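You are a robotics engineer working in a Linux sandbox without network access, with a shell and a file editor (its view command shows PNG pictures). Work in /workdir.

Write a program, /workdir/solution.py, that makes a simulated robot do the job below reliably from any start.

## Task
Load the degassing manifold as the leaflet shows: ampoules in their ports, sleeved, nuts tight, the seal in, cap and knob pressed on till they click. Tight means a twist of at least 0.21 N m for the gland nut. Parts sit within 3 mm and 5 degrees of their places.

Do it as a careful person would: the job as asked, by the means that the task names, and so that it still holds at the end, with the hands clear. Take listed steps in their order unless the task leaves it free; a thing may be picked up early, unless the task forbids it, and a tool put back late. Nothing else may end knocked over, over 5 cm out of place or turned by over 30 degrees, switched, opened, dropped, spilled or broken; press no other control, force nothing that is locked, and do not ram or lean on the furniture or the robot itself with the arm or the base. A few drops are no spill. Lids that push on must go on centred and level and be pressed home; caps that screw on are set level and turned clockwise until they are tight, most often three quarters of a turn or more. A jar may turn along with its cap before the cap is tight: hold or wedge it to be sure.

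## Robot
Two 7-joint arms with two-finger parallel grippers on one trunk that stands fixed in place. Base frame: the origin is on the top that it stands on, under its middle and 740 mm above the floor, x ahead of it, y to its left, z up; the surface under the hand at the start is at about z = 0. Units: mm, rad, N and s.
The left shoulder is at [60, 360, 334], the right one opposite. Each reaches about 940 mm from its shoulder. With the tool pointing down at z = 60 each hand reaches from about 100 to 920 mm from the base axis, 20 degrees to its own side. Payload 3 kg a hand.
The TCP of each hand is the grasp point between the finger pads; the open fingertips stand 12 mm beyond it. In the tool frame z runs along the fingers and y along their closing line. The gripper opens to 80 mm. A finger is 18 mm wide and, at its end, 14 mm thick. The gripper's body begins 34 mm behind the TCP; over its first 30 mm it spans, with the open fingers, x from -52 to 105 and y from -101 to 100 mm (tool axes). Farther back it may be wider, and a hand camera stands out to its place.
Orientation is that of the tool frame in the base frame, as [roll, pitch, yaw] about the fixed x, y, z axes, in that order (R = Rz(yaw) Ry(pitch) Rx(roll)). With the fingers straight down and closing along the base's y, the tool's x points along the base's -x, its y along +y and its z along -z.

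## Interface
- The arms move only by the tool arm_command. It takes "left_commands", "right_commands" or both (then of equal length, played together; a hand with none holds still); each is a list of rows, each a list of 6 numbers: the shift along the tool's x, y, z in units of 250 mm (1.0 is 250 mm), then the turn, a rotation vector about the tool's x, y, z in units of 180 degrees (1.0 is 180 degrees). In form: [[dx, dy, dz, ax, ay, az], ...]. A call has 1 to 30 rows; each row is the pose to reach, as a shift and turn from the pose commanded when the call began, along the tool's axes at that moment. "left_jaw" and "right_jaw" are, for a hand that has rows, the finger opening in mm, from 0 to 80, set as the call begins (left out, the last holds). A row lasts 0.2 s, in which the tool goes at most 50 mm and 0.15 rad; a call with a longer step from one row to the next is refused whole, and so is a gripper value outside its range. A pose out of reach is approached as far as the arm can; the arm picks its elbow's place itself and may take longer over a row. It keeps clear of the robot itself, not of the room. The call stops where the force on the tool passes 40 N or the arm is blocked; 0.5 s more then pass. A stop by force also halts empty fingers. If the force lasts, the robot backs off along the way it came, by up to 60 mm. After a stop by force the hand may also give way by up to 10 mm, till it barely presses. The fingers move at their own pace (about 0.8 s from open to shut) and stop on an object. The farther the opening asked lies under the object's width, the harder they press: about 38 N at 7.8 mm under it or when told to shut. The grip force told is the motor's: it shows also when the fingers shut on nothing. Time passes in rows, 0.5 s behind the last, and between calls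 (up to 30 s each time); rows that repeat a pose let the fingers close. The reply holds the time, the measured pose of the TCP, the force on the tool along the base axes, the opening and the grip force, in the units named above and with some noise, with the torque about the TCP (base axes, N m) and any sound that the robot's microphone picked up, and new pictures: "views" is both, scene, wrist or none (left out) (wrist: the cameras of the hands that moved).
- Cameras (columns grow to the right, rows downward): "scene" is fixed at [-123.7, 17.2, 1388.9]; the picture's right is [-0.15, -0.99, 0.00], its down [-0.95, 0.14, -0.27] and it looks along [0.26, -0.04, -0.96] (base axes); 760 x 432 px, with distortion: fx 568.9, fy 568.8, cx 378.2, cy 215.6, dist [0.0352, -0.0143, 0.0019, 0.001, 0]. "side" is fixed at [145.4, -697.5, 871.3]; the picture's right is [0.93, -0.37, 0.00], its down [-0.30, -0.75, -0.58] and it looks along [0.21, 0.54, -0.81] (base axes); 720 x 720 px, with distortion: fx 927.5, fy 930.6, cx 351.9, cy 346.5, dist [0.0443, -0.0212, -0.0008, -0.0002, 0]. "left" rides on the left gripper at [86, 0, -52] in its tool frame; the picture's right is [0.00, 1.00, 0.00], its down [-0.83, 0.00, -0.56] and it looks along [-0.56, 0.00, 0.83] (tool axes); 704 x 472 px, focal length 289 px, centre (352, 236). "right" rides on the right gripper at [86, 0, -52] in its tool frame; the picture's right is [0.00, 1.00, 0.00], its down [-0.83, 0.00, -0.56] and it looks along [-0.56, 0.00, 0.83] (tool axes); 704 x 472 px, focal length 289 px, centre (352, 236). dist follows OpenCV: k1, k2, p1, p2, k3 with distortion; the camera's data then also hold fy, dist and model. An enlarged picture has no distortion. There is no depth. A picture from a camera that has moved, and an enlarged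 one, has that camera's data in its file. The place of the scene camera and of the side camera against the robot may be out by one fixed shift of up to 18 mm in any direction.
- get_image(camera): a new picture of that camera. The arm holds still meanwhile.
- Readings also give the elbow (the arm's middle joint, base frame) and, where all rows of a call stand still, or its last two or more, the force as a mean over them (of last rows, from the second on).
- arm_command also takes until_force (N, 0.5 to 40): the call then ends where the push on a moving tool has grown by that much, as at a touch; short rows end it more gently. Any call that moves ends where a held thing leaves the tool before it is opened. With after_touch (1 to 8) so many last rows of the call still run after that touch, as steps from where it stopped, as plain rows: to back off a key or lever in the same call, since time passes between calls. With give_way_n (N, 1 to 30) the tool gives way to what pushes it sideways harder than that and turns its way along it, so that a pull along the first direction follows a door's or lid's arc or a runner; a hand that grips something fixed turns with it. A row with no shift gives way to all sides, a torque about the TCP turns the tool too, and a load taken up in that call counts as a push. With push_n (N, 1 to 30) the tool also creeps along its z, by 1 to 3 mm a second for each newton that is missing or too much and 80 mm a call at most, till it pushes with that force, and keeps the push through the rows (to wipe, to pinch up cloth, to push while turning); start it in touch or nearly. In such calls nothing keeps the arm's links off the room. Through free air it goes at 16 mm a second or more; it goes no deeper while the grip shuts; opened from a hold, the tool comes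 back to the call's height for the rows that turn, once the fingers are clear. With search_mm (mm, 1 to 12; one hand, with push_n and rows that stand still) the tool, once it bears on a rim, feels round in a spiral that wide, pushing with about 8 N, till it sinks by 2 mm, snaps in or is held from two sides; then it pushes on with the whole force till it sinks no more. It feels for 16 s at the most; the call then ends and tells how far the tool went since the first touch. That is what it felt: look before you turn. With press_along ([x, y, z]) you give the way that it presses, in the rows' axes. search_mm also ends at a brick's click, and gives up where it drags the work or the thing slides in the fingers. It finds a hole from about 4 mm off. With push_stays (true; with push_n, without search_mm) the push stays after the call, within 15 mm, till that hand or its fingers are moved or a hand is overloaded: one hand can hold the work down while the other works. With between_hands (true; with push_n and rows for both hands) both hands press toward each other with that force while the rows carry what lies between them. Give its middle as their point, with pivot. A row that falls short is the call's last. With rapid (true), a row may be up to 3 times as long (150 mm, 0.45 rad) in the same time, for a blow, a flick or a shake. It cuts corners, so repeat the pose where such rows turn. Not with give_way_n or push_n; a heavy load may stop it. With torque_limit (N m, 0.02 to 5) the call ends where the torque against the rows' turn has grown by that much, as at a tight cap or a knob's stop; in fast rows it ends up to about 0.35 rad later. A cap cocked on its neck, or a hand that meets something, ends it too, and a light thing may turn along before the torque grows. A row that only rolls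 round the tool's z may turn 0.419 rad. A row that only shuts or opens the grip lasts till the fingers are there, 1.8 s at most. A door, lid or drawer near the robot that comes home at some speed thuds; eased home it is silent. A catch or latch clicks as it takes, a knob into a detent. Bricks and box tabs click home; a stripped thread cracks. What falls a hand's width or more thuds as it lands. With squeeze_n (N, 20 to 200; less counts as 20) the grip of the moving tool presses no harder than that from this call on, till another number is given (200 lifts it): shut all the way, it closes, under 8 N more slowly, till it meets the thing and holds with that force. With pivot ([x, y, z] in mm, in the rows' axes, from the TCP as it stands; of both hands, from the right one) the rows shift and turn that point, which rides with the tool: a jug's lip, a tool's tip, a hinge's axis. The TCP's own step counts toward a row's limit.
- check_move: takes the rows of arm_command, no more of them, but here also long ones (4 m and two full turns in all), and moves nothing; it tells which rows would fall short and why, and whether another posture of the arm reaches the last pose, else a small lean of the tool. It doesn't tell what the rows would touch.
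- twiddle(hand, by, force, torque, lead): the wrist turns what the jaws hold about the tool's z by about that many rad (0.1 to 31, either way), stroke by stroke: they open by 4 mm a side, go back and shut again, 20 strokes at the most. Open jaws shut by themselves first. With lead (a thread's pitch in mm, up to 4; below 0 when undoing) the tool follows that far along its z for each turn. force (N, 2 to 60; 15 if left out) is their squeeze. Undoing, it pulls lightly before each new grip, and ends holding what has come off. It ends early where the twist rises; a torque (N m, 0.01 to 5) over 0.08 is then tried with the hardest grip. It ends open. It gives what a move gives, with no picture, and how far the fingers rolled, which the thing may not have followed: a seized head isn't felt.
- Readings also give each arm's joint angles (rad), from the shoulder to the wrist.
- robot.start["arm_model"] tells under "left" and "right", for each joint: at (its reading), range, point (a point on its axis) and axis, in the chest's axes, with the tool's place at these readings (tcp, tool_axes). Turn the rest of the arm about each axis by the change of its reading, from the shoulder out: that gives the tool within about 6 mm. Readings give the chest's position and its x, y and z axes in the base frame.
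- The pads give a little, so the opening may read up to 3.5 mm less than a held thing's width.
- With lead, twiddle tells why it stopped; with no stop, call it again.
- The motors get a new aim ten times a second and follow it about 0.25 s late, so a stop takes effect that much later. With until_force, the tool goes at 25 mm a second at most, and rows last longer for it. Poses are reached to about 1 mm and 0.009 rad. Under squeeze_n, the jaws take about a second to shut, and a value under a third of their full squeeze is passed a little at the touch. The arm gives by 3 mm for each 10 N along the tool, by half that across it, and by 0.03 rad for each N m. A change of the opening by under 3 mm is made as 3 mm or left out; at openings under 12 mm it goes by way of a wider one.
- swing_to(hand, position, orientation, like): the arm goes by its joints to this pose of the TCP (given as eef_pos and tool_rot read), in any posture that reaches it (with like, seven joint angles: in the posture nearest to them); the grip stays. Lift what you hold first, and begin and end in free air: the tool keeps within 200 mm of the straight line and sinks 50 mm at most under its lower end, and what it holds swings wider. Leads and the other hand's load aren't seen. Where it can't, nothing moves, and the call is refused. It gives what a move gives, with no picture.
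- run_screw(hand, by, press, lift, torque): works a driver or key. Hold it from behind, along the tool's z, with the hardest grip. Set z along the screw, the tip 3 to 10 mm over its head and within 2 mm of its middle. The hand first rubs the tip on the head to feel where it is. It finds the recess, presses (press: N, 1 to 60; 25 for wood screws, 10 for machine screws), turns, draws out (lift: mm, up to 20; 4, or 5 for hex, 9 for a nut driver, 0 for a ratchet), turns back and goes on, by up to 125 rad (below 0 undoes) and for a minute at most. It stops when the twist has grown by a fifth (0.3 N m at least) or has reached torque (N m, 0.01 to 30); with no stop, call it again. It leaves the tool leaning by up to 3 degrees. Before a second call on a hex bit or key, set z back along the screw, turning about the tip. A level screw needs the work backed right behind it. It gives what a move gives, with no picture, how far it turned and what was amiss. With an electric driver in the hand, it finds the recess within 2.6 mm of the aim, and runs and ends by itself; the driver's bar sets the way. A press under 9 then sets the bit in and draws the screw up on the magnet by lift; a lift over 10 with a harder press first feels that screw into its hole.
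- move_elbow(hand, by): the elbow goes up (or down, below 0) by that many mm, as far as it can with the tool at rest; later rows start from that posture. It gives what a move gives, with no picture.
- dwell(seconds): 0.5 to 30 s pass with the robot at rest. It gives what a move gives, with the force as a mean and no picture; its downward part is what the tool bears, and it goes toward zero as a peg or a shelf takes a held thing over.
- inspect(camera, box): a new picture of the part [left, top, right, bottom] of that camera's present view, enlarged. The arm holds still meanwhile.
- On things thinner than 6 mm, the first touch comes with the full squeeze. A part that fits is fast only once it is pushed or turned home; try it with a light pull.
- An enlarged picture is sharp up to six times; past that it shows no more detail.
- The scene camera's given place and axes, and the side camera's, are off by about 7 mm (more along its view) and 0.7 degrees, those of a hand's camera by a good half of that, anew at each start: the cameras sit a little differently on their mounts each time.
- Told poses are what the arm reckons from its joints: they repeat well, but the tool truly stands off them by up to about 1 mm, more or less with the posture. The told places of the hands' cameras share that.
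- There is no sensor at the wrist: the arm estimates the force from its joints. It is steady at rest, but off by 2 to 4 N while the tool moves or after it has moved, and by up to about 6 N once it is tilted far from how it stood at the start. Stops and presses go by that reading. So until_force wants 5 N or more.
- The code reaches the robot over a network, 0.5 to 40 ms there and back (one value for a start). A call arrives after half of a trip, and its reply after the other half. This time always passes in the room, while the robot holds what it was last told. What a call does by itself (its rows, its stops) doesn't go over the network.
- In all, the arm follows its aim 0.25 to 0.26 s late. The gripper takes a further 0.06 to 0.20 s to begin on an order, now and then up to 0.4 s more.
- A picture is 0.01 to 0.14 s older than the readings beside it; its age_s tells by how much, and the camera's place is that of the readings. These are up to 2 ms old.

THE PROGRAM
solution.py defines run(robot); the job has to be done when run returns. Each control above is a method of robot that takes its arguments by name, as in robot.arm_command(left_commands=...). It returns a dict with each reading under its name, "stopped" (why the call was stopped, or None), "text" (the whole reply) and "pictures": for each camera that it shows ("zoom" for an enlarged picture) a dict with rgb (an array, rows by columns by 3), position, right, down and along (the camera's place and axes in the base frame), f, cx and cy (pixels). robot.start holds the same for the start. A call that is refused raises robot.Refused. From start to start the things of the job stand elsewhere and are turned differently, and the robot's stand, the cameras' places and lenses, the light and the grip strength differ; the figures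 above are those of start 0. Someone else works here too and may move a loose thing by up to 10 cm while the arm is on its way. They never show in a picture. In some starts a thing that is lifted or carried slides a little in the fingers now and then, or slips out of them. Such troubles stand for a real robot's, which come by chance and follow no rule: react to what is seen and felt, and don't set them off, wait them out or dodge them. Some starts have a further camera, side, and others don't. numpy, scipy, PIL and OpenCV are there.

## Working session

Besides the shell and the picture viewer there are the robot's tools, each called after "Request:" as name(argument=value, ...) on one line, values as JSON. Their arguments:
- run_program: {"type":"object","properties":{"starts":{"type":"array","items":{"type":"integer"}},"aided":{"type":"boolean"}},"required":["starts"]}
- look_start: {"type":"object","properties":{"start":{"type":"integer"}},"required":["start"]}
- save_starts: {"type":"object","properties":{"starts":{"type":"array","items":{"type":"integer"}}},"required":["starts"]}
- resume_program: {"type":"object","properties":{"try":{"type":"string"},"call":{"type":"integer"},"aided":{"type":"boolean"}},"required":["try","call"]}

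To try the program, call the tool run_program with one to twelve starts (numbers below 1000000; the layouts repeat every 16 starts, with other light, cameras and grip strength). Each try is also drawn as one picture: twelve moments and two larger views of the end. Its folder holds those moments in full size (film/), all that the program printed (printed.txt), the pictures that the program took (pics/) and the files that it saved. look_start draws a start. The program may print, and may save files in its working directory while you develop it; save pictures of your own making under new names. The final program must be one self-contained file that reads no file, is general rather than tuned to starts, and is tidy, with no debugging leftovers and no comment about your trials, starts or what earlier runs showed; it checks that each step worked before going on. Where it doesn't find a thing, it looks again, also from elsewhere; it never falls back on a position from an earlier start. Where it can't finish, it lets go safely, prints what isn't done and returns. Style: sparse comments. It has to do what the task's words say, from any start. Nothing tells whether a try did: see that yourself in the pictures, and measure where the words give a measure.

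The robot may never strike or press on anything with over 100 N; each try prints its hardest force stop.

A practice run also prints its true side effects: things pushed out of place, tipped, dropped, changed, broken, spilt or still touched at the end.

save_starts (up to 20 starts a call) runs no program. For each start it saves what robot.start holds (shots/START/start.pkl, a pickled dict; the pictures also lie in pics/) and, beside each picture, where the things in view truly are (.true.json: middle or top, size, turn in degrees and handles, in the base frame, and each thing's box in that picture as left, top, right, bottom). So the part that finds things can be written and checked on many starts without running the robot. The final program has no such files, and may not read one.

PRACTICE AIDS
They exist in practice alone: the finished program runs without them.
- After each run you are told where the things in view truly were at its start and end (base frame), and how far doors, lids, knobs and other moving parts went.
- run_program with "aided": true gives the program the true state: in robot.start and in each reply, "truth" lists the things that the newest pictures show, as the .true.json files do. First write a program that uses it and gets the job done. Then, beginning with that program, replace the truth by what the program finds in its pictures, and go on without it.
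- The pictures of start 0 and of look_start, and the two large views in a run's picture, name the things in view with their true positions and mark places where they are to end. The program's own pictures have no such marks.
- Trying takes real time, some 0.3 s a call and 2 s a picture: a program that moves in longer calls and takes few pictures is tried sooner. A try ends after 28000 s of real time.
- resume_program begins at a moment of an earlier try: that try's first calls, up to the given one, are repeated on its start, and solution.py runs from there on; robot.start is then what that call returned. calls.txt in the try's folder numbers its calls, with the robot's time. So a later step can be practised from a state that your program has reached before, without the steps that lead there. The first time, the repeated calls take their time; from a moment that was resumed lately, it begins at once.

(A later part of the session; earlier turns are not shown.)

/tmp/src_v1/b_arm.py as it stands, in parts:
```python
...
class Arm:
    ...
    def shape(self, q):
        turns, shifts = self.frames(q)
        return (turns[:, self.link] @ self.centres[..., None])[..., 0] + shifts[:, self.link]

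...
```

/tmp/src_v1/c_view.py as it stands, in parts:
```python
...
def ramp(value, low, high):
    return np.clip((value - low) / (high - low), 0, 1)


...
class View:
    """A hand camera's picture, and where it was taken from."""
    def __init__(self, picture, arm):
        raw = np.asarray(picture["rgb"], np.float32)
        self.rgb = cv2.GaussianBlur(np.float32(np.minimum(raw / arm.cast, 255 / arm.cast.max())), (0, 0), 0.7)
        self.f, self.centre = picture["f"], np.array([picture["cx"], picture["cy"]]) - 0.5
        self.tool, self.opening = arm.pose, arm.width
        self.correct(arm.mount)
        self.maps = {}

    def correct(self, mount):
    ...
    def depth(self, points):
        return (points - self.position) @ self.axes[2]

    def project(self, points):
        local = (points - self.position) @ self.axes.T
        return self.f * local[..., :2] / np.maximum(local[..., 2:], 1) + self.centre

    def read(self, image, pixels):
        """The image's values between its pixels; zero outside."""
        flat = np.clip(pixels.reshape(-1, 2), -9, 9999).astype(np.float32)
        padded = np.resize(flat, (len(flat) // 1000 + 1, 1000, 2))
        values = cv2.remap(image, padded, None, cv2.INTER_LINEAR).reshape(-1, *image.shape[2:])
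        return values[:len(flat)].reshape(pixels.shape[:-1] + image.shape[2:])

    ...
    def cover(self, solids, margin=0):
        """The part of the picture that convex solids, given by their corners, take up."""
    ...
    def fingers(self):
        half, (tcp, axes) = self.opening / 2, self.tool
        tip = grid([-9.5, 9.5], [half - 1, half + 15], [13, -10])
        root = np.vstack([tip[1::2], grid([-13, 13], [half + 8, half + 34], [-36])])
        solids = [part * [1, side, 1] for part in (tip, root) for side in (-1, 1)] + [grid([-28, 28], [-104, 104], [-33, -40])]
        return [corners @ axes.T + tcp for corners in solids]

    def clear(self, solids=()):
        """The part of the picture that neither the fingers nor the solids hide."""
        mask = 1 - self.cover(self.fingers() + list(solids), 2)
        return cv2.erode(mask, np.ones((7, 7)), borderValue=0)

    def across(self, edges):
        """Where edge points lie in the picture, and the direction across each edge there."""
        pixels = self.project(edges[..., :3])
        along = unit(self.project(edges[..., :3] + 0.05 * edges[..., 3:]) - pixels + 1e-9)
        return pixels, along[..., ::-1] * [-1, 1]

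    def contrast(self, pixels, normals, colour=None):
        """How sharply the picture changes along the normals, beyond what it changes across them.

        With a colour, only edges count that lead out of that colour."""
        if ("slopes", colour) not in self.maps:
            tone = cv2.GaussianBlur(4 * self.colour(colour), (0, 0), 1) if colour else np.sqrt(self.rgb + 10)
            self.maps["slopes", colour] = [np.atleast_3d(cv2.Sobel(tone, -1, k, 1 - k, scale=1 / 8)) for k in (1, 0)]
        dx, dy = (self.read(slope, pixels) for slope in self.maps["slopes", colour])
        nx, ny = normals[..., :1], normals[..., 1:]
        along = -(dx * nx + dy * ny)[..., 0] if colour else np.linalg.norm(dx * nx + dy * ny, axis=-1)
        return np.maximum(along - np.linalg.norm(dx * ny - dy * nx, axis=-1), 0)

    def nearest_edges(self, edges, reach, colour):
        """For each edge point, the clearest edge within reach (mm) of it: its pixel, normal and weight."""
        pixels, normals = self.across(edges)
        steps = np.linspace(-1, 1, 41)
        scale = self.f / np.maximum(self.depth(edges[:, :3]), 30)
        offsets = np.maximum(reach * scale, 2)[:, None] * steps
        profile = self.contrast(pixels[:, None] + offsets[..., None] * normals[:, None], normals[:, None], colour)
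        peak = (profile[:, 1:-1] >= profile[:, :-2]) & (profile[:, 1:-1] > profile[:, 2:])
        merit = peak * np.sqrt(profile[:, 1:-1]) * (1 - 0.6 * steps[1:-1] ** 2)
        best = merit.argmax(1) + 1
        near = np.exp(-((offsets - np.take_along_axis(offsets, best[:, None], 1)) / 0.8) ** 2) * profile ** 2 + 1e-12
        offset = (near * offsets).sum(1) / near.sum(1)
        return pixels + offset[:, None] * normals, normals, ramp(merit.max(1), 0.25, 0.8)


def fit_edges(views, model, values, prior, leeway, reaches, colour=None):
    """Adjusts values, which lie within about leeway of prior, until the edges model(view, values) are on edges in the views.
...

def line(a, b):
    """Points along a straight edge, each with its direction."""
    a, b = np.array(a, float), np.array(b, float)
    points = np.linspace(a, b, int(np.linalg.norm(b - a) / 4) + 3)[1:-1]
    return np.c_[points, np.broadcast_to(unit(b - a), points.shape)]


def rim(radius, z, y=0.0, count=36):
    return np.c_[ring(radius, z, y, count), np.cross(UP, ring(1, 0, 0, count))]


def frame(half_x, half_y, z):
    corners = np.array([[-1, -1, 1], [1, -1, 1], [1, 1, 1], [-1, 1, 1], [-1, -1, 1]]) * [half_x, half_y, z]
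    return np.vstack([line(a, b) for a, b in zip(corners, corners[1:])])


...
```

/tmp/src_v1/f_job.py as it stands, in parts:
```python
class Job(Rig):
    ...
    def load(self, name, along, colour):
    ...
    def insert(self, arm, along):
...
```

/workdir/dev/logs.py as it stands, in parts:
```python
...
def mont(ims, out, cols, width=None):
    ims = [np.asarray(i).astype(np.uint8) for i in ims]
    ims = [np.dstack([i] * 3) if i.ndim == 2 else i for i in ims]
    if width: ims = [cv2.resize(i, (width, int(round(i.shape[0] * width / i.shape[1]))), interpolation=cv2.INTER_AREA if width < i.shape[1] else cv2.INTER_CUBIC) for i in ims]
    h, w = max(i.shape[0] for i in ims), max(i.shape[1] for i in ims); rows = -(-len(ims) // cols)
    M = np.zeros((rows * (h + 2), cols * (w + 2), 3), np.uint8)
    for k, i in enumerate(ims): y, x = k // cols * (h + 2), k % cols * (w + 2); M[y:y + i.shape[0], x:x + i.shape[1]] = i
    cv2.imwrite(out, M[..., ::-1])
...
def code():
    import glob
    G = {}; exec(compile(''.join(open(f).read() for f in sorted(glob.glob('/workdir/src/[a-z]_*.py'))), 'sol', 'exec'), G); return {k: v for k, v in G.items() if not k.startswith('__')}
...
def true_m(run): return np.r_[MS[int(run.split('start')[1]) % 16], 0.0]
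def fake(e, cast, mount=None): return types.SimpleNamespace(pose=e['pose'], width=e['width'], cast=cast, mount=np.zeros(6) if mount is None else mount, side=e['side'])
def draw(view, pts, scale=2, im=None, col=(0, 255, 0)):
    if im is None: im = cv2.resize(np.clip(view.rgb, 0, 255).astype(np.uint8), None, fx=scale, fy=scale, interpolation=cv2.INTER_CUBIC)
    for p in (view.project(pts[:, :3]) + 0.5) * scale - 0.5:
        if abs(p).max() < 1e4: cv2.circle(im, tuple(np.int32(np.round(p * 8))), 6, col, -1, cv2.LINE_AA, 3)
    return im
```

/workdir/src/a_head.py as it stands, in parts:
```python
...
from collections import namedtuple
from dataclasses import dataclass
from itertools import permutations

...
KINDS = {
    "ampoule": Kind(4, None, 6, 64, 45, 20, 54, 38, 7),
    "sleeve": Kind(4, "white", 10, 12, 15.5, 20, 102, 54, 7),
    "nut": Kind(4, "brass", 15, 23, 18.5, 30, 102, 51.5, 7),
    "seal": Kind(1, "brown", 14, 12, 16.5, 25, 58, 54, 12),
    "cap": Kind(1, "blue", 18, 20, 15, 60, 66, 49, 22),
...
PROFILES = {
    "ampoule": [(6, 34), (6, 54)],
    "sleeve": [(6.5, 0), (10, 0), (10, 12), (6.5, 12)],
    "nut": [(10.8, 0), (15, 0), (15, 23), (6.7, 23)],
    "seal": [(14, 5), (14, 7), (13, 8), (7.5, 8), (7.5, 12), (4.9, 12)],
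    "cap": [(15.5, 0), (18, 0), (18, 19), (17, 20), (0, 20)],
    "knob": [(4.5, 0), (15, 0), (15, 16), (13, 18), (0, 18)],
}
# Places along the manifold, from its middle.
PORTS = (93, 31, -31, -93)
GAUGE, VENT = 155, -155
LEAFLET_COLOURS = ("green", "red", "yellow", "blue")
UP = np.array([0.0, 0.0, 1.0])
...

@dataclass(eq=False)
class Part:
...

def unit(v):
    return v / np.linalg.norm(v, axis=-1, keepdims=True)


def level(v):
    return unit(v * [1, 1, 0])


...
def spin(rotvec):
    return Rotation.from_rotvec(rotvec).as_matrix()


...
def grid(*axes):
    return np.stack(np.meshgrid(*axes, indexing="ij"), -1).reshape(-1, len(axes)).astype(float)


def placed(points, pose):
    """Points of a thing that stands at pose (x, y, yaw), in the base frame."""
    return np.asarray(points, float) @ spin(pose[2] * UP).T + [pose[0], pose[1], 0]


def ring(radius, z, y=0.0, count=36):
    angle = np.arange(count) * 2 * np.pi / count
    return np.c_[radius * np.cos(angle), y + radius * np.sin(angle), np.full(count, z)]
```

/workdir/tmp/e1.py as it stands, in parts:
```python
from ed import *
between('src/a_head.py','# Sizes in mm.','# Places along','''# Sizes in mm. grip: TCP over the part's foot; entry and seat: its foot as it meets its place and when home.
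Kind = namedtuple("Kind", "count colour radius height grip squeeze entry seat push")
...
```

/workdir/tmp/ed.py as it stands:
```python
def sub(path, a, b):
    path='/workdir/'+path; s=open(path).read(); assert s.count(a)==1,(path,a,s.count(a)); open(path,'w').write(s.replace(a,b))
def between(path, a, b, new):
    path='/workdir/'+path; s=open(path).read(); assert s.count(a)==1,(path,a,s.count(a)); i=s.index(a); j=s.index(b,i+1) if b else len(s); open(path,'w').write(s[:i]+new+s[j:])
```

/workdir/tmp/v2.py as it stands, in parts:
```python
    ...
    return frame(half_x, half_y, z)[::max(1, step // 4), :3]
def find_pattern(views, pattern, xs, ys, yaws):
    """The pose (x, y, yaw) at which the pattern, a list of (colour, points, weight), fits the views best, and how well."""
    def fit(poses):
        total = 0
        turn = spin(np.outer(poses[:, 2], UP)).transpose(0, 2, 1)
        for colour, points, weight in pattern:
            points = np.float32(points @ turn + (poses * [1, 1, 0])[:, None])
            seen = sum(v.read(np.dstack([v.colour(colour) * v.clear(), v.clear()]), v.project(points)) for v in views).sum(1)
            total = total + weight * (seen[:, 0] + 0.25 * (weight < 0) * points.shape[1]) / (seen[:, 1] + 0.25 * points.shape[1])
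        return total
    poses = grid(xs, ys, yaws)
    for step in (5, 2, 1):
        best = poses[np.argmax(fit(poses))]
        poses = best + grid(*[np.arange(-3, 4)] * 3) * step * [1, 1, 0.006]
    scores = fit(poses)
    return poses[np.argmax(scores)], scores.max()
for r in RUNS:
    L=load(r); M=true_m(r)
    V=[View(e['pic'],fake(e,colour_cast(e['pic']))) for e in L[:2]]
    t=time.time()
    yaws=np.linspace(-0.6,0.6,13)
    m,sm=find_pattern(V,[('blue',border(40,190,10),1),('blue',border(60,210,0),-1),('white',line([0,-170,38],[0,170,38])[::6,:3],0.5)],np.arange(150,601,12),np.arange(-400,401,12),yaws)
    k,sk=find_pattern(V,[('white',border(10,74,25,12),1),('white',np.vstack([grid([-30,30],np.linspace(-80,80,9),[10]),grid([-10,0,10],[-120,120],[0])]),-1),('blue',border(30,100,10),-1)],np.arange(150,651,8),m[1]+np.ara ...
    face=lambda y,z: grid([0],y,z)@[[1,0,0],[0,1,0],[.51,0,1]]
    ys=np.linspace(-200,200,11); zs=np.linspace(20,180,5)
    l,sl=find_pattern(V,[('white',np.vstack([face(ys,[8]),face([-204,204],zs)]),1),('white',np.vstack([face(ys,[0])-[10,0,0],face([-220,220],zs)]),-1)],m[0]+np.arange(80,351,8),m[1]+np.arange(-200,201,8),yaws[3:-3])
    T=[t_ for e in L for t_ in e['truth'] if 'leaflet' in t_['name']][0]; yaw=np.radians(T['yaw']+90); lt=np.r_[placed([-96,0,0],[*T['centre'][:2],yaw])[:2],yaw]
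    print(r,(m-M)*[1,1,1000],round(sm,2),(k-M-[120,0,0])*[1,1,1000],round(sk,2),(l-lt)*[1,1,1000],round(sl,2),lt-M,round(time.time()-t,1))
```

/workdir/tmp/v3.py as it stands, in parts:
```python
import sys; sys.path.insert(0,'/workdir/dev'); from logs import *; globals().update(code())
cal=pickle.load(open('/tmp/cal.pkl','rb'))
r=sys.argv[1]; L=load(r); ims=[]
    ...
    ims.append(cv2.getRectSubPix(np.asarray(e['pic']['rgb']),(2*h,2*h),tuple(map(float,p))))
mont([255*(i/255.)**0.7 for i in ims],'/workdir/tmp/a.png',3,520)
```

```bash
cd /workdir && cat > tmp/e2.py <<'E'
from ed import *
sub('src/a_head.py','from dataclasses import dataclass\n','from dataclasses import dataclass, replace\n')
between('src/a_head.py','@dataclass(eq=False)','def unit(v)','')
open('/workdir/src/c_view.py','a').write('''def find_pattern(views, pattern, xs, ys, yaws):
    """The pose on the bench at which points lie best on (or, with a weight below 0, off) their colours, and how well."""
    images = {(view, colour): np.dstack([view.colour(colour) * view.clear(), view.clear()])
              for view in views for colour, _, _ in pattern}

    def fit(poses):
        turns, total = spin(np.outer(poses[:, 2], UP)).transpose(0, 2, 1), 0
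        for colour, points, weight in pattern:
            points = points @ turns + (poses * [1, 1, 0])[:, None]
            on, seen = sum(view.read(images[view, colour], view.project(points)) for view in views).mean(1).T
            total = total + weight * (on + 0.25 * (weight < 0)) / (seen + 0.25)
        return total

    poses = grid(xs, ys, yaws)
    for step in (5, 2):
        poses = poses[fit(poses).argmax()] + grid(*[np.arange(-3, 4) * step] * 3) * [1, 1, 0.006]
    scores = fit(poses)
    return poses[scores.argmax()], scores.max()


@dataclass(eq=False, frozen=True)
class Part:
    """A round part; its axis runs from its foot to its top."""
    kind: str
    colour: str
    foot: np.ndarray
    axis: np.ndarray

    @property
    def middle(self):
        return self.foot + KINDS[self.kind].height / 2 * self.axis

    @property
    def axes(self):
        across = unit(np.cross(self.axis, np.eye(3)[abs(self.axis).argmin()]))
        return np.c_[across, np.cross(self.axis, across), self.axis]

    def moved(self, shift, axes=np.eye(3)):
        return replace(self, foot=axes @ self.foot + shift, axis=axes @ self.axis)

    def turned(self, rotvec):
        """The same part, turned about its middle."""
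        return self.moved(-self.middle).moved(self.middle, spin(rotvec))

    def corners(self):
        kind = KINDS[self.kind]
        return np.vstack([ring(kind.radius, z, count=12) for z in (0, kind.height)]) @ self.axes.T + self.foot

    def outline(self, eye):
        """The edges that show from eye, spots on the part's faces, and the share of the view that each spot stands for."""
        axes, out = self.axes, ring(1, 0, count=40)
        eye = (eye - self.foot) @ axes
        profile = np.array(PROFILES[self.kind], float)
        steps = np.diff(profile, axis=0)
        facing = steps[:, 1:] * (out @ eye - profile[1:, :1]) - steps[:, :1] * (eye[2] - profile[1:, 1:])
        shows, (dr, dz) = np.pad(facing > 0, ((1, 1), (0, 0))), np.pad(unit(steps), ((1, 1), (0, 0))).T
        bends = dr[:-1] * dz[1:] - dz[:-1] * dr[1:]
        edges = [rim(radius, z, count=40)[(before ^ after) & (bend >= 0) | before & after & (abs(bend) > 0.9)]
                 for (radius, z), before, after, bend in zip(profile, shows, shows[1:], bends) if radius]
        for (radius, low), (other, high) in zip(profile, profile[1:]):
            if radius == other and np.hypot(*eye[:2]) > radius and high - low > 5:
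                for side in (-1, 1):
                    angle = np.arctan2(eye[1], eye[0]) + side * np.arccos(radius / np.hypot(*eye[:2]))
                    x, y = radius * np.cos(angle), radius * np.sin(angle)
                    edges.append(line([x, y, low], [x, y, high], 2))
        middles = (profile[1:] + profile[:-1]) / 2
        spots = np.vstack([ring(radius, z, count=40) for radius, z in middles])
        shares = (np.maximum(facing, 0) * middles[:, :1]).ravel()
        return moved(np.vstack(edges), axes, self.foot), spots @ axes.T + self.foot, shares / shares.sum()


''')
sub('src/c_view.py','def line(a, b):','def line(a, b, step=4):')
sub('src/c_view.py','int(np.linalg.norm(b - a) / 4) + 3','int(np.linalg.norm(b - a) / step) + 3')
sub('src/c_view.py','def frame(half_x, half_y, z):','def frame(half_x, half_y, z, step=4):')
sub('src/c_view.py','line(a, b) for a, b','line(a, b, step) for a, b')
E
cd tmp && python3 e2.py && cd .. && cat > tmp/v4.py <<'E'
import sys; sys.path.insert(0,'/workdir/dev'); from logs import *; G=code(); globals().update(G)
cal=pickle.load(open('/tmp/cal.pkl','rb'))
R={}; ims=[]
for r in RUNS:
  L=load(r)
  for k in ('ampoule','sleeve','nut','seal','cap','knob'):
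    for e in [e for e in L if e['step'] and e['step'][0]==k and e['held'] and e['by']=='insert']:
        cast,vals=cal[r,e['side']]; v=View(e['pic'],fake(e,cast,vals[:6]))
        tcp,axes=e['pose']
        T=[t for t in e['truth'] if t['name'].endswith(k) and np.linalg.norm(t['centre']-tcp)<45]
        if not T: continue
        foot=np.array(T[0]['centre'])-KINDS[k].height/2*UP
        p=Part(k,e['held'][1] or KINDS[k].colour,foot,UP)
        E=p.outline(v.position)[0]
        def model(v,x): return moved(E-np.r_[p.middle,0,0,0],spin(axes[:,1]*x[3]),p.middle+axes@x[:3])
        x=np.zeros(4)
        x,share=fit_edges([v],model,x,x,np.array([2,2,2,0.01]),(2,1.5,1,0.7))
        f=(foot+axes@x[:3]-tcp)@axes
        R.setdefault(k,[]).append(np.r_[f-e['held'][2],x,share])
        if r==sys.argv[1] and len(ims)<=list(KINDS).index(k):
            c=p.middle; s=v.f/v.depth(c); h=int((34 if k=='ampoule' else 22)*s)*3
            ims.append(cv2.getRectSubPix(draw(v,model(v,x),3),(2*h,2*h),tuple(map(float,v.project(c)*3))))
for k in R: a=np.array(R[k]); print(k,len(a),np.median(a,0),'\n     ',1.5*np.median(abs(a-np.median(a,0)),0))
mont([255*(i/255.)**0.7 for i in ims],'/workdir/tmp/a.png',3,520)
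E
python3 tmp/v4.py 019_start25
```

```text
ampoule 60 [-0.27 -0.01  0.53  0.04 -0.2   0.48 -0.    0.57] 
      [0.82 0.17 0.83 0.45 0.33 0.55 0.   0.05]
sleeve 57 [ 0.57 -0.04 -0.5   0.58 -0.14 -0.52  0.    0.76] 
      [0.59 0.12 0.45 0.45 0.36 0.45 0.   0.03]
nut 49 [ 0.15 -0.03 -0.28  0.11 -0.19 -0.3   0.    0.82] 
      [0.77 0.17 0.59 0.61 0.42 0.55 0.   0.04]
seal 10 [-0.08 -0.06 -0.6  -0.02 -0.29 -0.54 -0.    0.96] 
      [0.64 0.18 0.08 0.55 0.37 0.16 0.   0.01]
cap 10 [-0.13 -0.08 -0.42  0.14  0.12 -0.95  0.    0.98] 
      [0.46 0.19 0.17 0.55 0.24 0.13 0.   0.02]
knob 10 [-0.21 -0.03 -0.66 -0.39 -0.07 -0.78  0.    0.93] 
      [0.39 0.2  0.25 0.34 0.53 0.27 0.   0.01]
```

View /workdir/tmp/a.png

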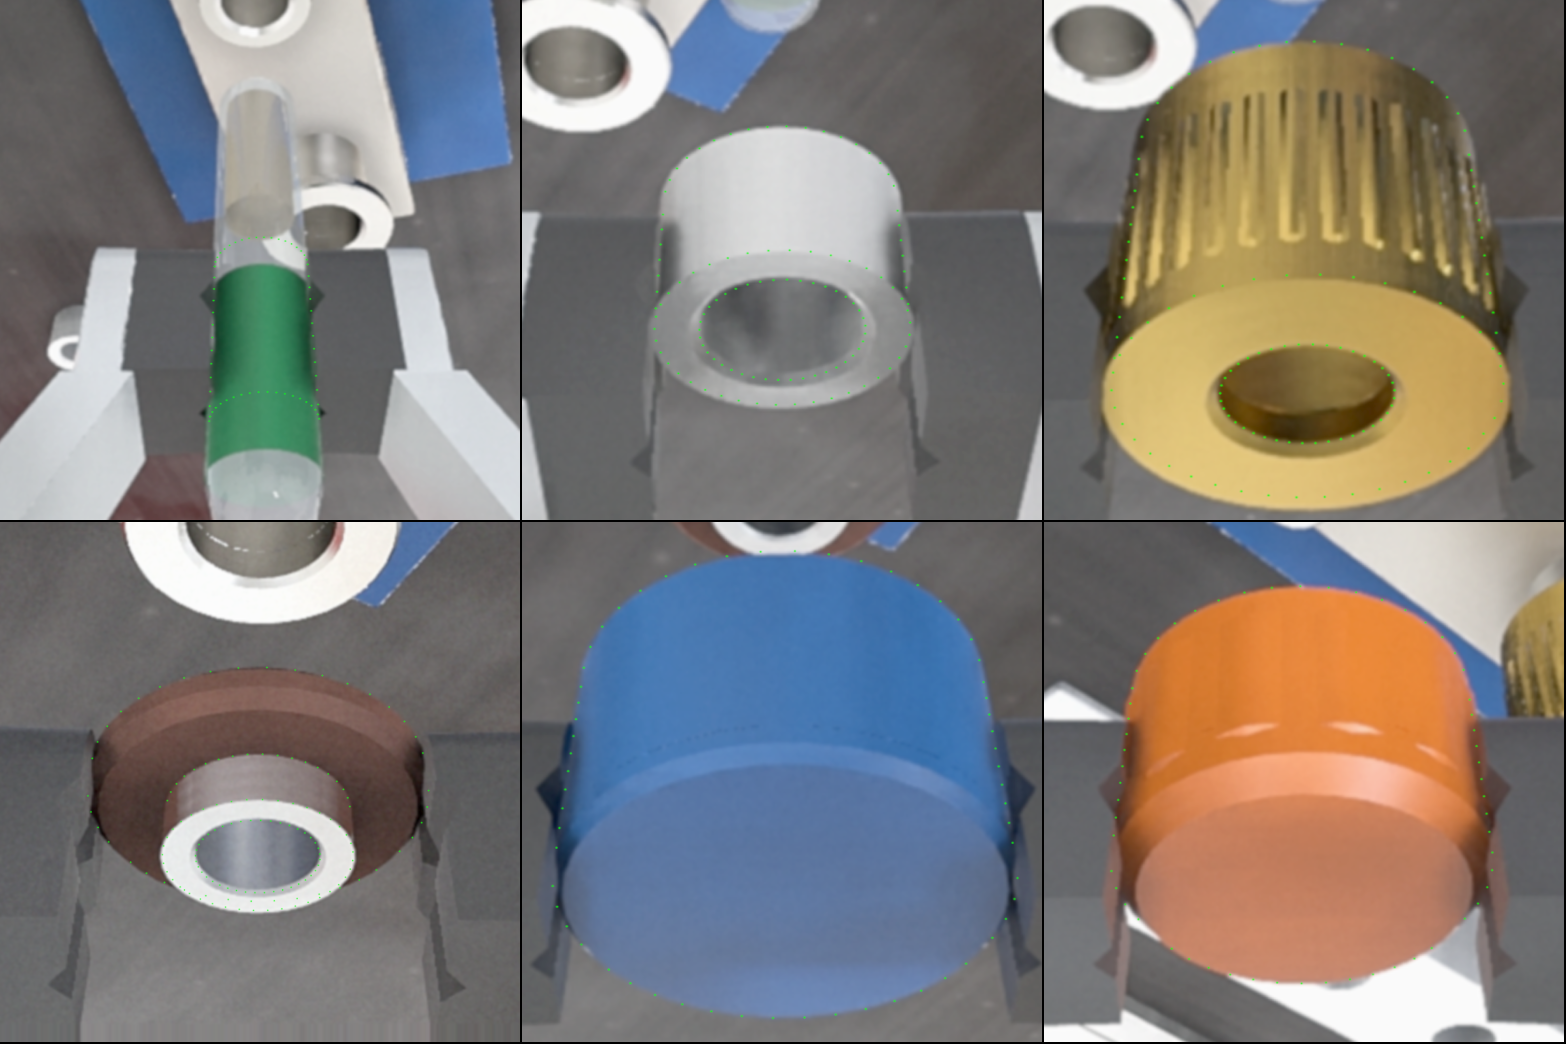

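```bash
cd /workdir && cat > tmp/v5.py <<'E'
import sys; sys.path.insert(0,'/workdir/dev'); from logs import *; G=code(); globals().update(G)
cal=pickle.load(open('/tmp/cal.pkl','rb'))
A=[];N=[]
for r in RUNS:
  L=load(r)
  for e in L:
    if not e['step'] or e['by'] not in('approach','insert') or e['held']: continue
    k=e['step'][0]
    if k not in('ampoule','nut'): continue
    cast,vals=cal[r,e['side']]; v=View(e['pic'],fake(e,cast,vals[:6])); tcp,axes=e['pose']
    T=[t for t in e['truth'] if t['name'].endswith(k) and np.linalg.norm((t['centre']-tcp)[:2])<6]
    if not T: continue
    c=np.array(T[0]['centre'])
    if k=='ampoule':
        col=T[0]['name'].split()[0]; z=np.arange(20,70,0.1); d=level(v.position-c)*6
        prof=v.read(v.colour(col),v.project(c+d+np.outer(z-32,UP))); on=z[prof>0.5]
        if len(on) and (e['by']=='approach' or col!='blue'): A.append([on[0],on[-1],e['by']=='insert'])
    else:
        foot=c-11.5*UP
        def model(v,x):
            R=15+x[2]
            tp=np.vstack([rim(R,23+x[3],count=40),rim(6.7+x[4],23+x[3],count=40)])
            b=rim(15+x[5],0,count=40); b=b[ring(1,0,count=40)@level(v.position-c)>0.3]
            return moved(np.vstack([tp,b]),np.eye(3),foot+np.r_[x[:2],0])
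        x=np.zeros(6); x,sh=fit_edges([v],model,x,x,np.array([1,1,1,1,1,.1]),(2,1.5,1,0.7))
        N.append(np.r_[x[:2]@axes[:2,:2],x[2:],sh,e['by']=='insert'])
A=np.array(A);N=np.array(N)
for f in (0,1):
    print(np.median(A[A[:,2]==f],0),A[A[:,2]==f].std(0)); print(np.median(N[N[:,-1]==f],0),N[N[:,-1]==f].std(0))
E
python3 tmp/v5.py
```

```text
[37.25 58.7   0.  ] [0.79 0.62 0.  ]
[ 0.22 -0.22  0.6   0.2  -0.15  0.01  0.98  0.  ] [0.41 0.48 0.08 0.13 0.15 0.   0.07 0.  ]
[36.6 58.6  1. ] [0.72 0.61 0.  ]
[-0.   -0.01  0.51  0.93  0.88  0.02  0.79  1.  ] [0.3  0.35 0.1  0.22 0.23 0.01 0.03 0.  ]
```

```bash
cd /workdir && for prof in "(10.8, 0), (15, 0), (15, 23), (6.7, 23)" "(10.8, 0), (15.5, 0), (15.5, 23), (6.6, 23)" "(10.8, 0), (15, 0), (15.5, 23), (6.6, 23)"; do python3 - <<E
import re
p='src/a_head.py'; s=open(p).read()
s=re.sub(r'"nut": \[.*\],','"nut": [$prof],',s); s=s.replace('(6, 34), (6, 54)','(6, 37.2), (6, 58.6)'); open(p,'w').write(s)
E
python3 tmp/v4.py 019_start25 | grep -A1 -E "nut|amp"; done
```

```text
ampoule 60 [ 0.64 -0.08 -0.37  0.7  -0.22 -0.25  0.    0.98] 
      [0.51 0.14 0.39 0.36 0.28 0.36 0.   0.02]
--
nut 49 [ 0.15 -0.03 -0.28  0.11 -0.19 -0.3   0.    0.82] 
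      [0.77 0.17 0.59 0.61 0.42 0.55 0.   0.04]
ampoule 60 [ 0.64 -0.08 -0.37  0.7  -0.22 -0.25  0.    0.98] 
      [0.51 0.14 0.39 0.36 0.28 0.36 0.   0.02]
--
nut 49 [-0.65 -0.01 -0.33 -0.67 -0.21 -0.32 -0.    0.9 ] 
      [0.44 0.18 0.47 0.49 0.42 0.55 0.   0.05]
ampoule 60 [ 0.64 -0.08 -0.37  0.7  -0.22 -0.25  0.    0.98] 
      [0.51 0.14 0.39 0.36 0.28 0.36 0.   0.02]
--
nut 49 [ 0.03 -0.04 -0.35 -0.09 -0.15 -0.34 -0.    0.93] 
      [0.46 0.18 0.41 0.39 0.42 0.44 0.   0.05]
```

```bash
cd /workdir && cat > tmp/e3.py <<'E'
from ed import *
sub('src/a_head.py','(6, 37.2), (6, 58.6)','(6.08, 37.2), (6.08, 58.6)')
sub('src/a_head.py','''(13, 18), (0, 18)],
}''','''(13, 18), (0, 18)],
    "port": [(10.25, 38), (10.25, 54), (7, 54)],
    "gauge": [(15, 55), (15, 58), (8.7, 58)],
    "vent": [(12, 38), (12, 52), (4, 52), (4, 66), (0, 66)],
}''')
between('src/c_view.py','        for (radius, low), (other, high) in','        middles =','''        bearing, distance = np.arctan2(eye[1], eye[0]), np.hypot(*eye[:2])
        for low, high in zip(profile, profile[1:]):
            if high[1] - low[1] > 5 and distance > low[0]:
                for angle in bearing + np.arccos(low[0] / distance) * np.array([-1, 1]):
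                    lift = np.array([[np.cos(angle), np.sin(angle), 0], UP])
                    edges.append(line(low @ lift, high @ lift, 2))
''')
sub('src/c_view.py','''    def corners(self):
        kind = KINDS[self.kind]
        return np.vstack([ring(kind.radius, z, count=12) for z in (0, kind.height)]) @ self.axes.T + self.foot
''','''    def hull(self):
        return np.vstack([ring(radius, z, count=12) for radius, z in PROFILES[self.kind]]) @ self.axes.T + self.foot
''')
sub('src/c_view.py','''    def nearest_edges(''','''    def edge_maps(self):
        """For each of eight directions, how clear an edge across it lies at or beside each pixel."""
        if "edges" not in self.maps:
            dx, dy = self.slopes(None)
            xx, xy, yy = (dx * dx).sum(2), (dx * dy).sum(2), (dy * dy).sum(2)
            along = [abs(xx * c * c + 2 * xy * c * s + yy * s * s) ** 0.5 for c, s, _ in np.float32(ring(1, 0, count=16)[:8])]
            self.maps["edges"] = np.array([cv2.dilate(ramp(along[k] - along[k - 4], 0.15, 0.5), None) for k in range(8)])
        return self.maps["edges"]

    def support(self, edges, shifts):
        """For the edges shifted by each of the shifts: whether each point is on an edge (1), off (-1) or hidden (0)."""
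        maps, normals = self.edge_maps(), self.across(edges)[1]
        direction = np.round(np.arctan2(normals[:, 1], normals[:, 0]) * 8 / np.pi).astype(int) % 8
        x, y = np.clip(np.round(self.project(edges[:, :3] + shifts[:, None])), 0, np.array(maps.shape[:0:-1]) - 1).astype(int).T
        return ((2 * maps[direction[:, None], y, x] - 1) * self.clear[y, x]).T

    def nearest_edges(''')
between('src/c_view.py','    def contrast(','        nx, ny =','''    def slopes(self, colour):
        if ("slopes", colour) not in self.maps:
            tone = cv2.GaussianBlur(4 * self.colour(colour), (0, 0), 1) if colour else np.sqrt(self.rgb + 10)
            self.maps["slopes", colour] = [np.atleast_3d(cv2.Sobel(tone, -1, k, 1 - k, scale=1 / 8)) for k in (1, 0)]
        return self.maps["slopes", colour]

    def contrast(self, pixels, normals, colour=None):
        """How sharply the picture changes along the normals, beyond what it changes across them.

        With a colour, only edges count that lead out of that colour."""
        dx, dy = (self.read(slope, pixels) for slope in self.slopes(colour))
''')
between('src/c_view.py','    def clear(self','    def across','''    def unhidden(self, solids):
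        return self.clear * (1 - self.cover(solids, 2))

''')
sub('src/c_view.py','''        self.maps = {}
''','''        self.clear = cv2.erode(1 - self.cover(self.fingers(), 1), np.ones((5, 5)), borderValue=0)
        self.maps = {}
''')
sub('src/c_view.py','view.colour(colour) * view.clear(), view.clear()','view.colour(colour) * view.clear, view.clear')
sub('src/c_view.py','''def find_pattern(''','''def match(view, guesses, shifts):
    """Tries each guess at a part at each shift. Gives the one that fits the view best, and its score."""
    def score(part, shifts):
        edges, spots, shares = part.outline(view.position)
        tint = view.read(view.colour(part.colour), view.project(spots[shares > 0] + shifts[:, None])) @ shares[shares > 0]
        return view.support(edges, shifts).sum(1) / (len(edges) / 2 + 50) + 2 * np.minimum(tint - 0.4, 0)

    scores = np.array([score(part, shifts) for part in guesses])
    best, shift = np.unravel_index(scores.argmax(), scores.shape)
    return guesses[best].moved(shifts[shift]), scores.max()


def adjust(view, part, shifts, turns, reaches=(2, 1, 0.7)):
    """Fits a part to its edges. It is free by about as much as each of the shifts and turns."""
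    edges = part.outline(view.position)[0]
    edges = edges[view.read(view.clear, view.project(edges[:, :3])) > 0.9] - np.r_[part.middle, 0, 0, 0]
    freedom = np.vstack([np.c_[shifts, 0 * shifts], np.c_[0 * turns, turns]])

    def model(_, values):
        change = values @ freedom
        return moved(edges, spin(change[3:]), part.middle + change[:3])

    start = np.zeros(len(freedom))
    change = fit_edges([view], model, start, start, start + 1, reaches)[0] @ freedom
    return part.turned(change[3:]).moved(change[:3])


def find_pattern(''')
E
cd tmp && python3 e3.py && cd .. && cat > tmp/v6.py <<'E'
import sys; sys.path.insert(0,'/workdir/dev'); from logs import *; G=code(); globals().update(G)
cal=pickle.load(open('/tmp/cal.pkl','rb'))
NAMES = {'ampoule': 'ampoule', 'seal sleeve': 'sleeve', 'gland nut': 'nut', 'port seal': 'seal', 'port cap': 'cap', 'vent knob': 'knob'}
def kind_of(t): return next((v for k, v in NAMES.items() if t['name'].endswith(k)), None)
R=[]; S=grid(np.arange(-3,3.1,1),np.arange(-3,3.1,1),[0])
import time; t0=time.time()
for r in RUNS:
  L=load(r)
  for i,e in enumerate(L):
    if e['by'] not in('approach','survey') or i<2: continue
    cast,vals=cal[r,e['side']]; v=View(e['pic'],fake(e,cast,vals[:6])); M=true_m(r)
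    free=v.unhidden([placed(grid([-20,20],[-180,180],[10,100]),M),placed(grid([105,135],[-80,80],[0,60]),M),placed(grid([170,380],[-280,280],[0,200]),M)])
    for t in e['truth']:
        k=kind_of(t)
        if not k or t['foot_top_z'][0]>3 or t['tilt']>5: continue
        p=Part(k,KINDS[k].colour or t['name'].split()[0],np.r_[t['centre'][:2],0],UP)
        if v.depth(p.middle)<30 or v.read(v.clear if k=='ampoule' else free,v.project(p.hull())).min()<0.9: continue
        d=v.position-p.middle; sc=v.f/v.depth(p.middle); el=d[2]/np.linalg.norm(d)
        q,s=match(v,[p],S); E,sp,sh=q.outline(v.position); tint=v.read(v.colour(p.colour),v.project(sp))@sh
        a=adjust(v,q,np.eye(3)[:2]*3,np.zeros((0,3)))
        R.append((k,sc*el,s,tint,np.linalg.norm(a.foot-p.foot),r,i,sc,el))
pickle.dump(R,open('/tmp/R.pkl','wb')); print(time.time()-t0)
for k in KINDS:
    for lo,hi in ((.3,.55),(.55,.8),(.8,1.3),(1.3,9)):
        a=np.array([x[1:5] for x in R if x[0]==k and lo<x[1]<=hi])
        if len(a): print(k,lo,len(a),'score',np.percentile(a[:,1],[0,5,50]),'tint',np.percentile(a[:,2],[0,5,50]),'err',np.percentile(a[:,3],[50,95,100]))
E
python3 tmp/v6.py
```

```text
15.773550987243652
ampoule 0.3 2 score [0.6  0.6  0.64] tint [0.77 0.78 0.87] err [1.7  1.75 1.75]
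ampoule 0.55 2 score [0.71 0.71 0.73] tint [0.99 0.99 0.99] err [0.9  1.27 1.31]
ampoule 0.8 165 score [0.26 0.73 0.76] tint [0.2  0.71 0.83] err [1.04 2.82 5.12]
ampoule 1.3 103 score [0.57 0.66 0.74] tint [0.56 0.83 0.92] err [0.52 1.49 1.58]
sleeve 0.3 11 score [0.85 0.87 1.06] tint [0.41 0.41 0.54] err [1.03 1.61 1.81]
sleeve 0.55 13 score [0.88 0.88 1.06] tint [0.41 0.45 0.55] err [0.8  2.48 3.13]
sleeve 0.8 105 score [0.92 1.04 1.06] tint [0.33 0.54 0.84] err [1.64 5.56 5.8 ]
sleeve 1.3 86 score [0.89 1.03 1.06] tint [0.42 0.59 0.91] err [0.64 1.31 1.92]
nut 0.3 7 score [1.1 1.1 1.1] tint [0.73 0.8  1.  ] err [1.98 3.09 3.4 ]
nut 0.55 4 score [1.1 1.1 1.1] tint [0.72 0.76 1.  ] err [0.94 1.06 1.08]
nut 0.8 84 score [0.21 0.49 1.1 ] tint [0.09 0.12 0.99] err [1.08 2.24 3.66]
nut 1.3 94 score [0.87 0.93 1.09] tint [0.39 0.43 0.98] err [0.62 1.36 1.65]
seal 0.3 12 score [0.94 0.98 1.04] tint [0.45 0.5  0.73] err [1.72 3.93 4.01]
seal 0.55 5 score [0.98 0.98 1.13] tint [0.59 0.6  0.62] err [0.96 1.52 1.61]
seal 0.8 32 score [1.1  1.12 1.16] tint [0.6  0.6  0.68] err [1.14 1.99 2.78]
seal 1.3 36 score [1.03 1.06 1.14] tint [0.62 0.62 0.67] err [0.95 1.62 2.31]
cap 0.3 4 score [0.74 0.75 0.75] tint [0.69 0.69 0.71] err [1.41 1.6  1.64]
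cap 0.55 1 score [0.75 0.75 0.75] tint [0.99 0.99 0.99] err [1.2 1.2 1.2]
cap 0.8 21 score [0.53 0.55 0.75] tint [0.29 0.3  1.  ] err [1.64 2.02 2.14]
cap 1.3 22 score [0.57 0.65 0.75] tint [0.97 0.99 1.  ] err [0.75 1.43 1.49]
knob 0.55 3 score [0.73 0.73 0.73] tint [0.99 0.99 1.  ] err [1.27 1.64 1.69]
knob 0.8 21 score [0.51 0.55 0.73] tint [0.29 0.31 0.98] err [1.2  2.86 2.87]
knob 1.3 23 score [0.73 0.73 0.73] tint [0.81 0.88 1.  ] err [0.75 1.86 2.08]
```

```bash
cd /workdir && cat > tmp/v7.py <<'E'
import sys; sys.path.insert(0,'/workdir/dev'); from logs import *; G=code(); globals().update(G)
cal=pickle.load(open('/tmp/cal.pkl','rb')); R=pickle.load(open('/tmp/R.pkl','rb'))
NAMES = {'ampoule': 'ampoule', 'seal sleeve': 'sleeve', 'gland nut': 'nut', 'port seal': 'seal', 'port cap': 'cap', 'vent knob': 'knob'}
def kind_of(t): return next((v for k, v in NAMES.items() if t['name'].endswith(k)), None)
ims=[]
for k in KINDS:
    rows=sorted([x for x in R if x[0]==k],key=lambda x:x[3])[:8]
    print(k,[(x[5][9:],x[6],round(x[3],2)) for x in rows])
    for x in rows:
        r,i=x[5:7]; e=load(r)[i]; cast,vals=cal[r,e['side']]; v=View(e['pic'],fake(e,cast,vals[:6]))
        t=min([t for t in e['truth'] if kind_of(t)==k and v.depth(np.array(t['centre']))>30],key=lambda t:abs(v.f/v.depth(np.r_[t['centre'][:2],KINDS[k].height/2])-x[7]))
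        c=np.array(t['centre']); h=int(30*x[7]); ims.append(cv2.getRectSubPix(np.clip(v.rgb,0,255).astype(np.uint8),(2*h,2*h),tuple(map(float,v.project(c)))))
mont(ims,'/workdir/tmp/a.png',8,150)
E
python3 tmp/v7.py
```

```text
ampoule [('21', 5, np.float64(0.2)), ('18', 12, np.float64(0.53)), ('30', 22, np.float64(0.56)), ('18', 12, np.float64(0.66)), ('30', 16, np.float64(0.67)), ('30', 10, np.float64(0.67)), ('8', 10, np.float64(0.67)), ('18', 10, np.float64(0.69))]
sleeve [('18', 14, np.float64(0.15)), ('28', 17, np.float64(0.33)), ('28', 21, np.float64(0.41)), ('25', 23, np.float64(0.41)), ('8', 12, np.float64(0.41)), ('3', 13, np.float64(0.42)), ('28', 16, np.float64(0.44)), ('17', 15, np.float64(0.44))]
nut [('29', 5, np.float64(0.09)), ('22', 5, np.float64(0.1)), ('30', 5, np.float64(0.11)), ('3', 5, np.float64(0.11)), ('8', 5, np.float64(0.11)), ('23', 5, np.float64(0.14)), ('31', 5, np.float64(0.16)), ('8', 5, np.float64(0.17))]
seal [('26', 13, np.float64(0.45)), ('18', 17, np.float64(0.5)), ('18', 15, np.float64(0.54)), ('8', 12, np.float64(0.55)), ('18', 14, np.float64(0.59)), ('20', 30, np.float64(0.6)), ('28', 10, np.float64(0.6)), ('31', 31, np.float64(0.61))]
cap [('8', 10, np.float64(0.29)), ('31', 5, np.float64(0.3)), ('23', 10, np.float64(0.34)), ('31', 10, np.float64(0.65)), ('23', 47, np.float64(0.69)), ('23', 51, np.float64(0.69)), ('23', 37, np.float64(0.73)), ('23', 14, np.float64(0.9))]
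knob [('0', 5, np.float64(0.29)), ('26', 5, np.float64(0.31)), ('20', 5, np.float64(0.39)), ('23', 5, np.float64(0.39)), ('23', 54, np.float64(0.58)), ('28', 48, np.float64(0.67)), ('30', 5, np.float64(0.73)), ('23', 63, np.float64(0.81))]
```

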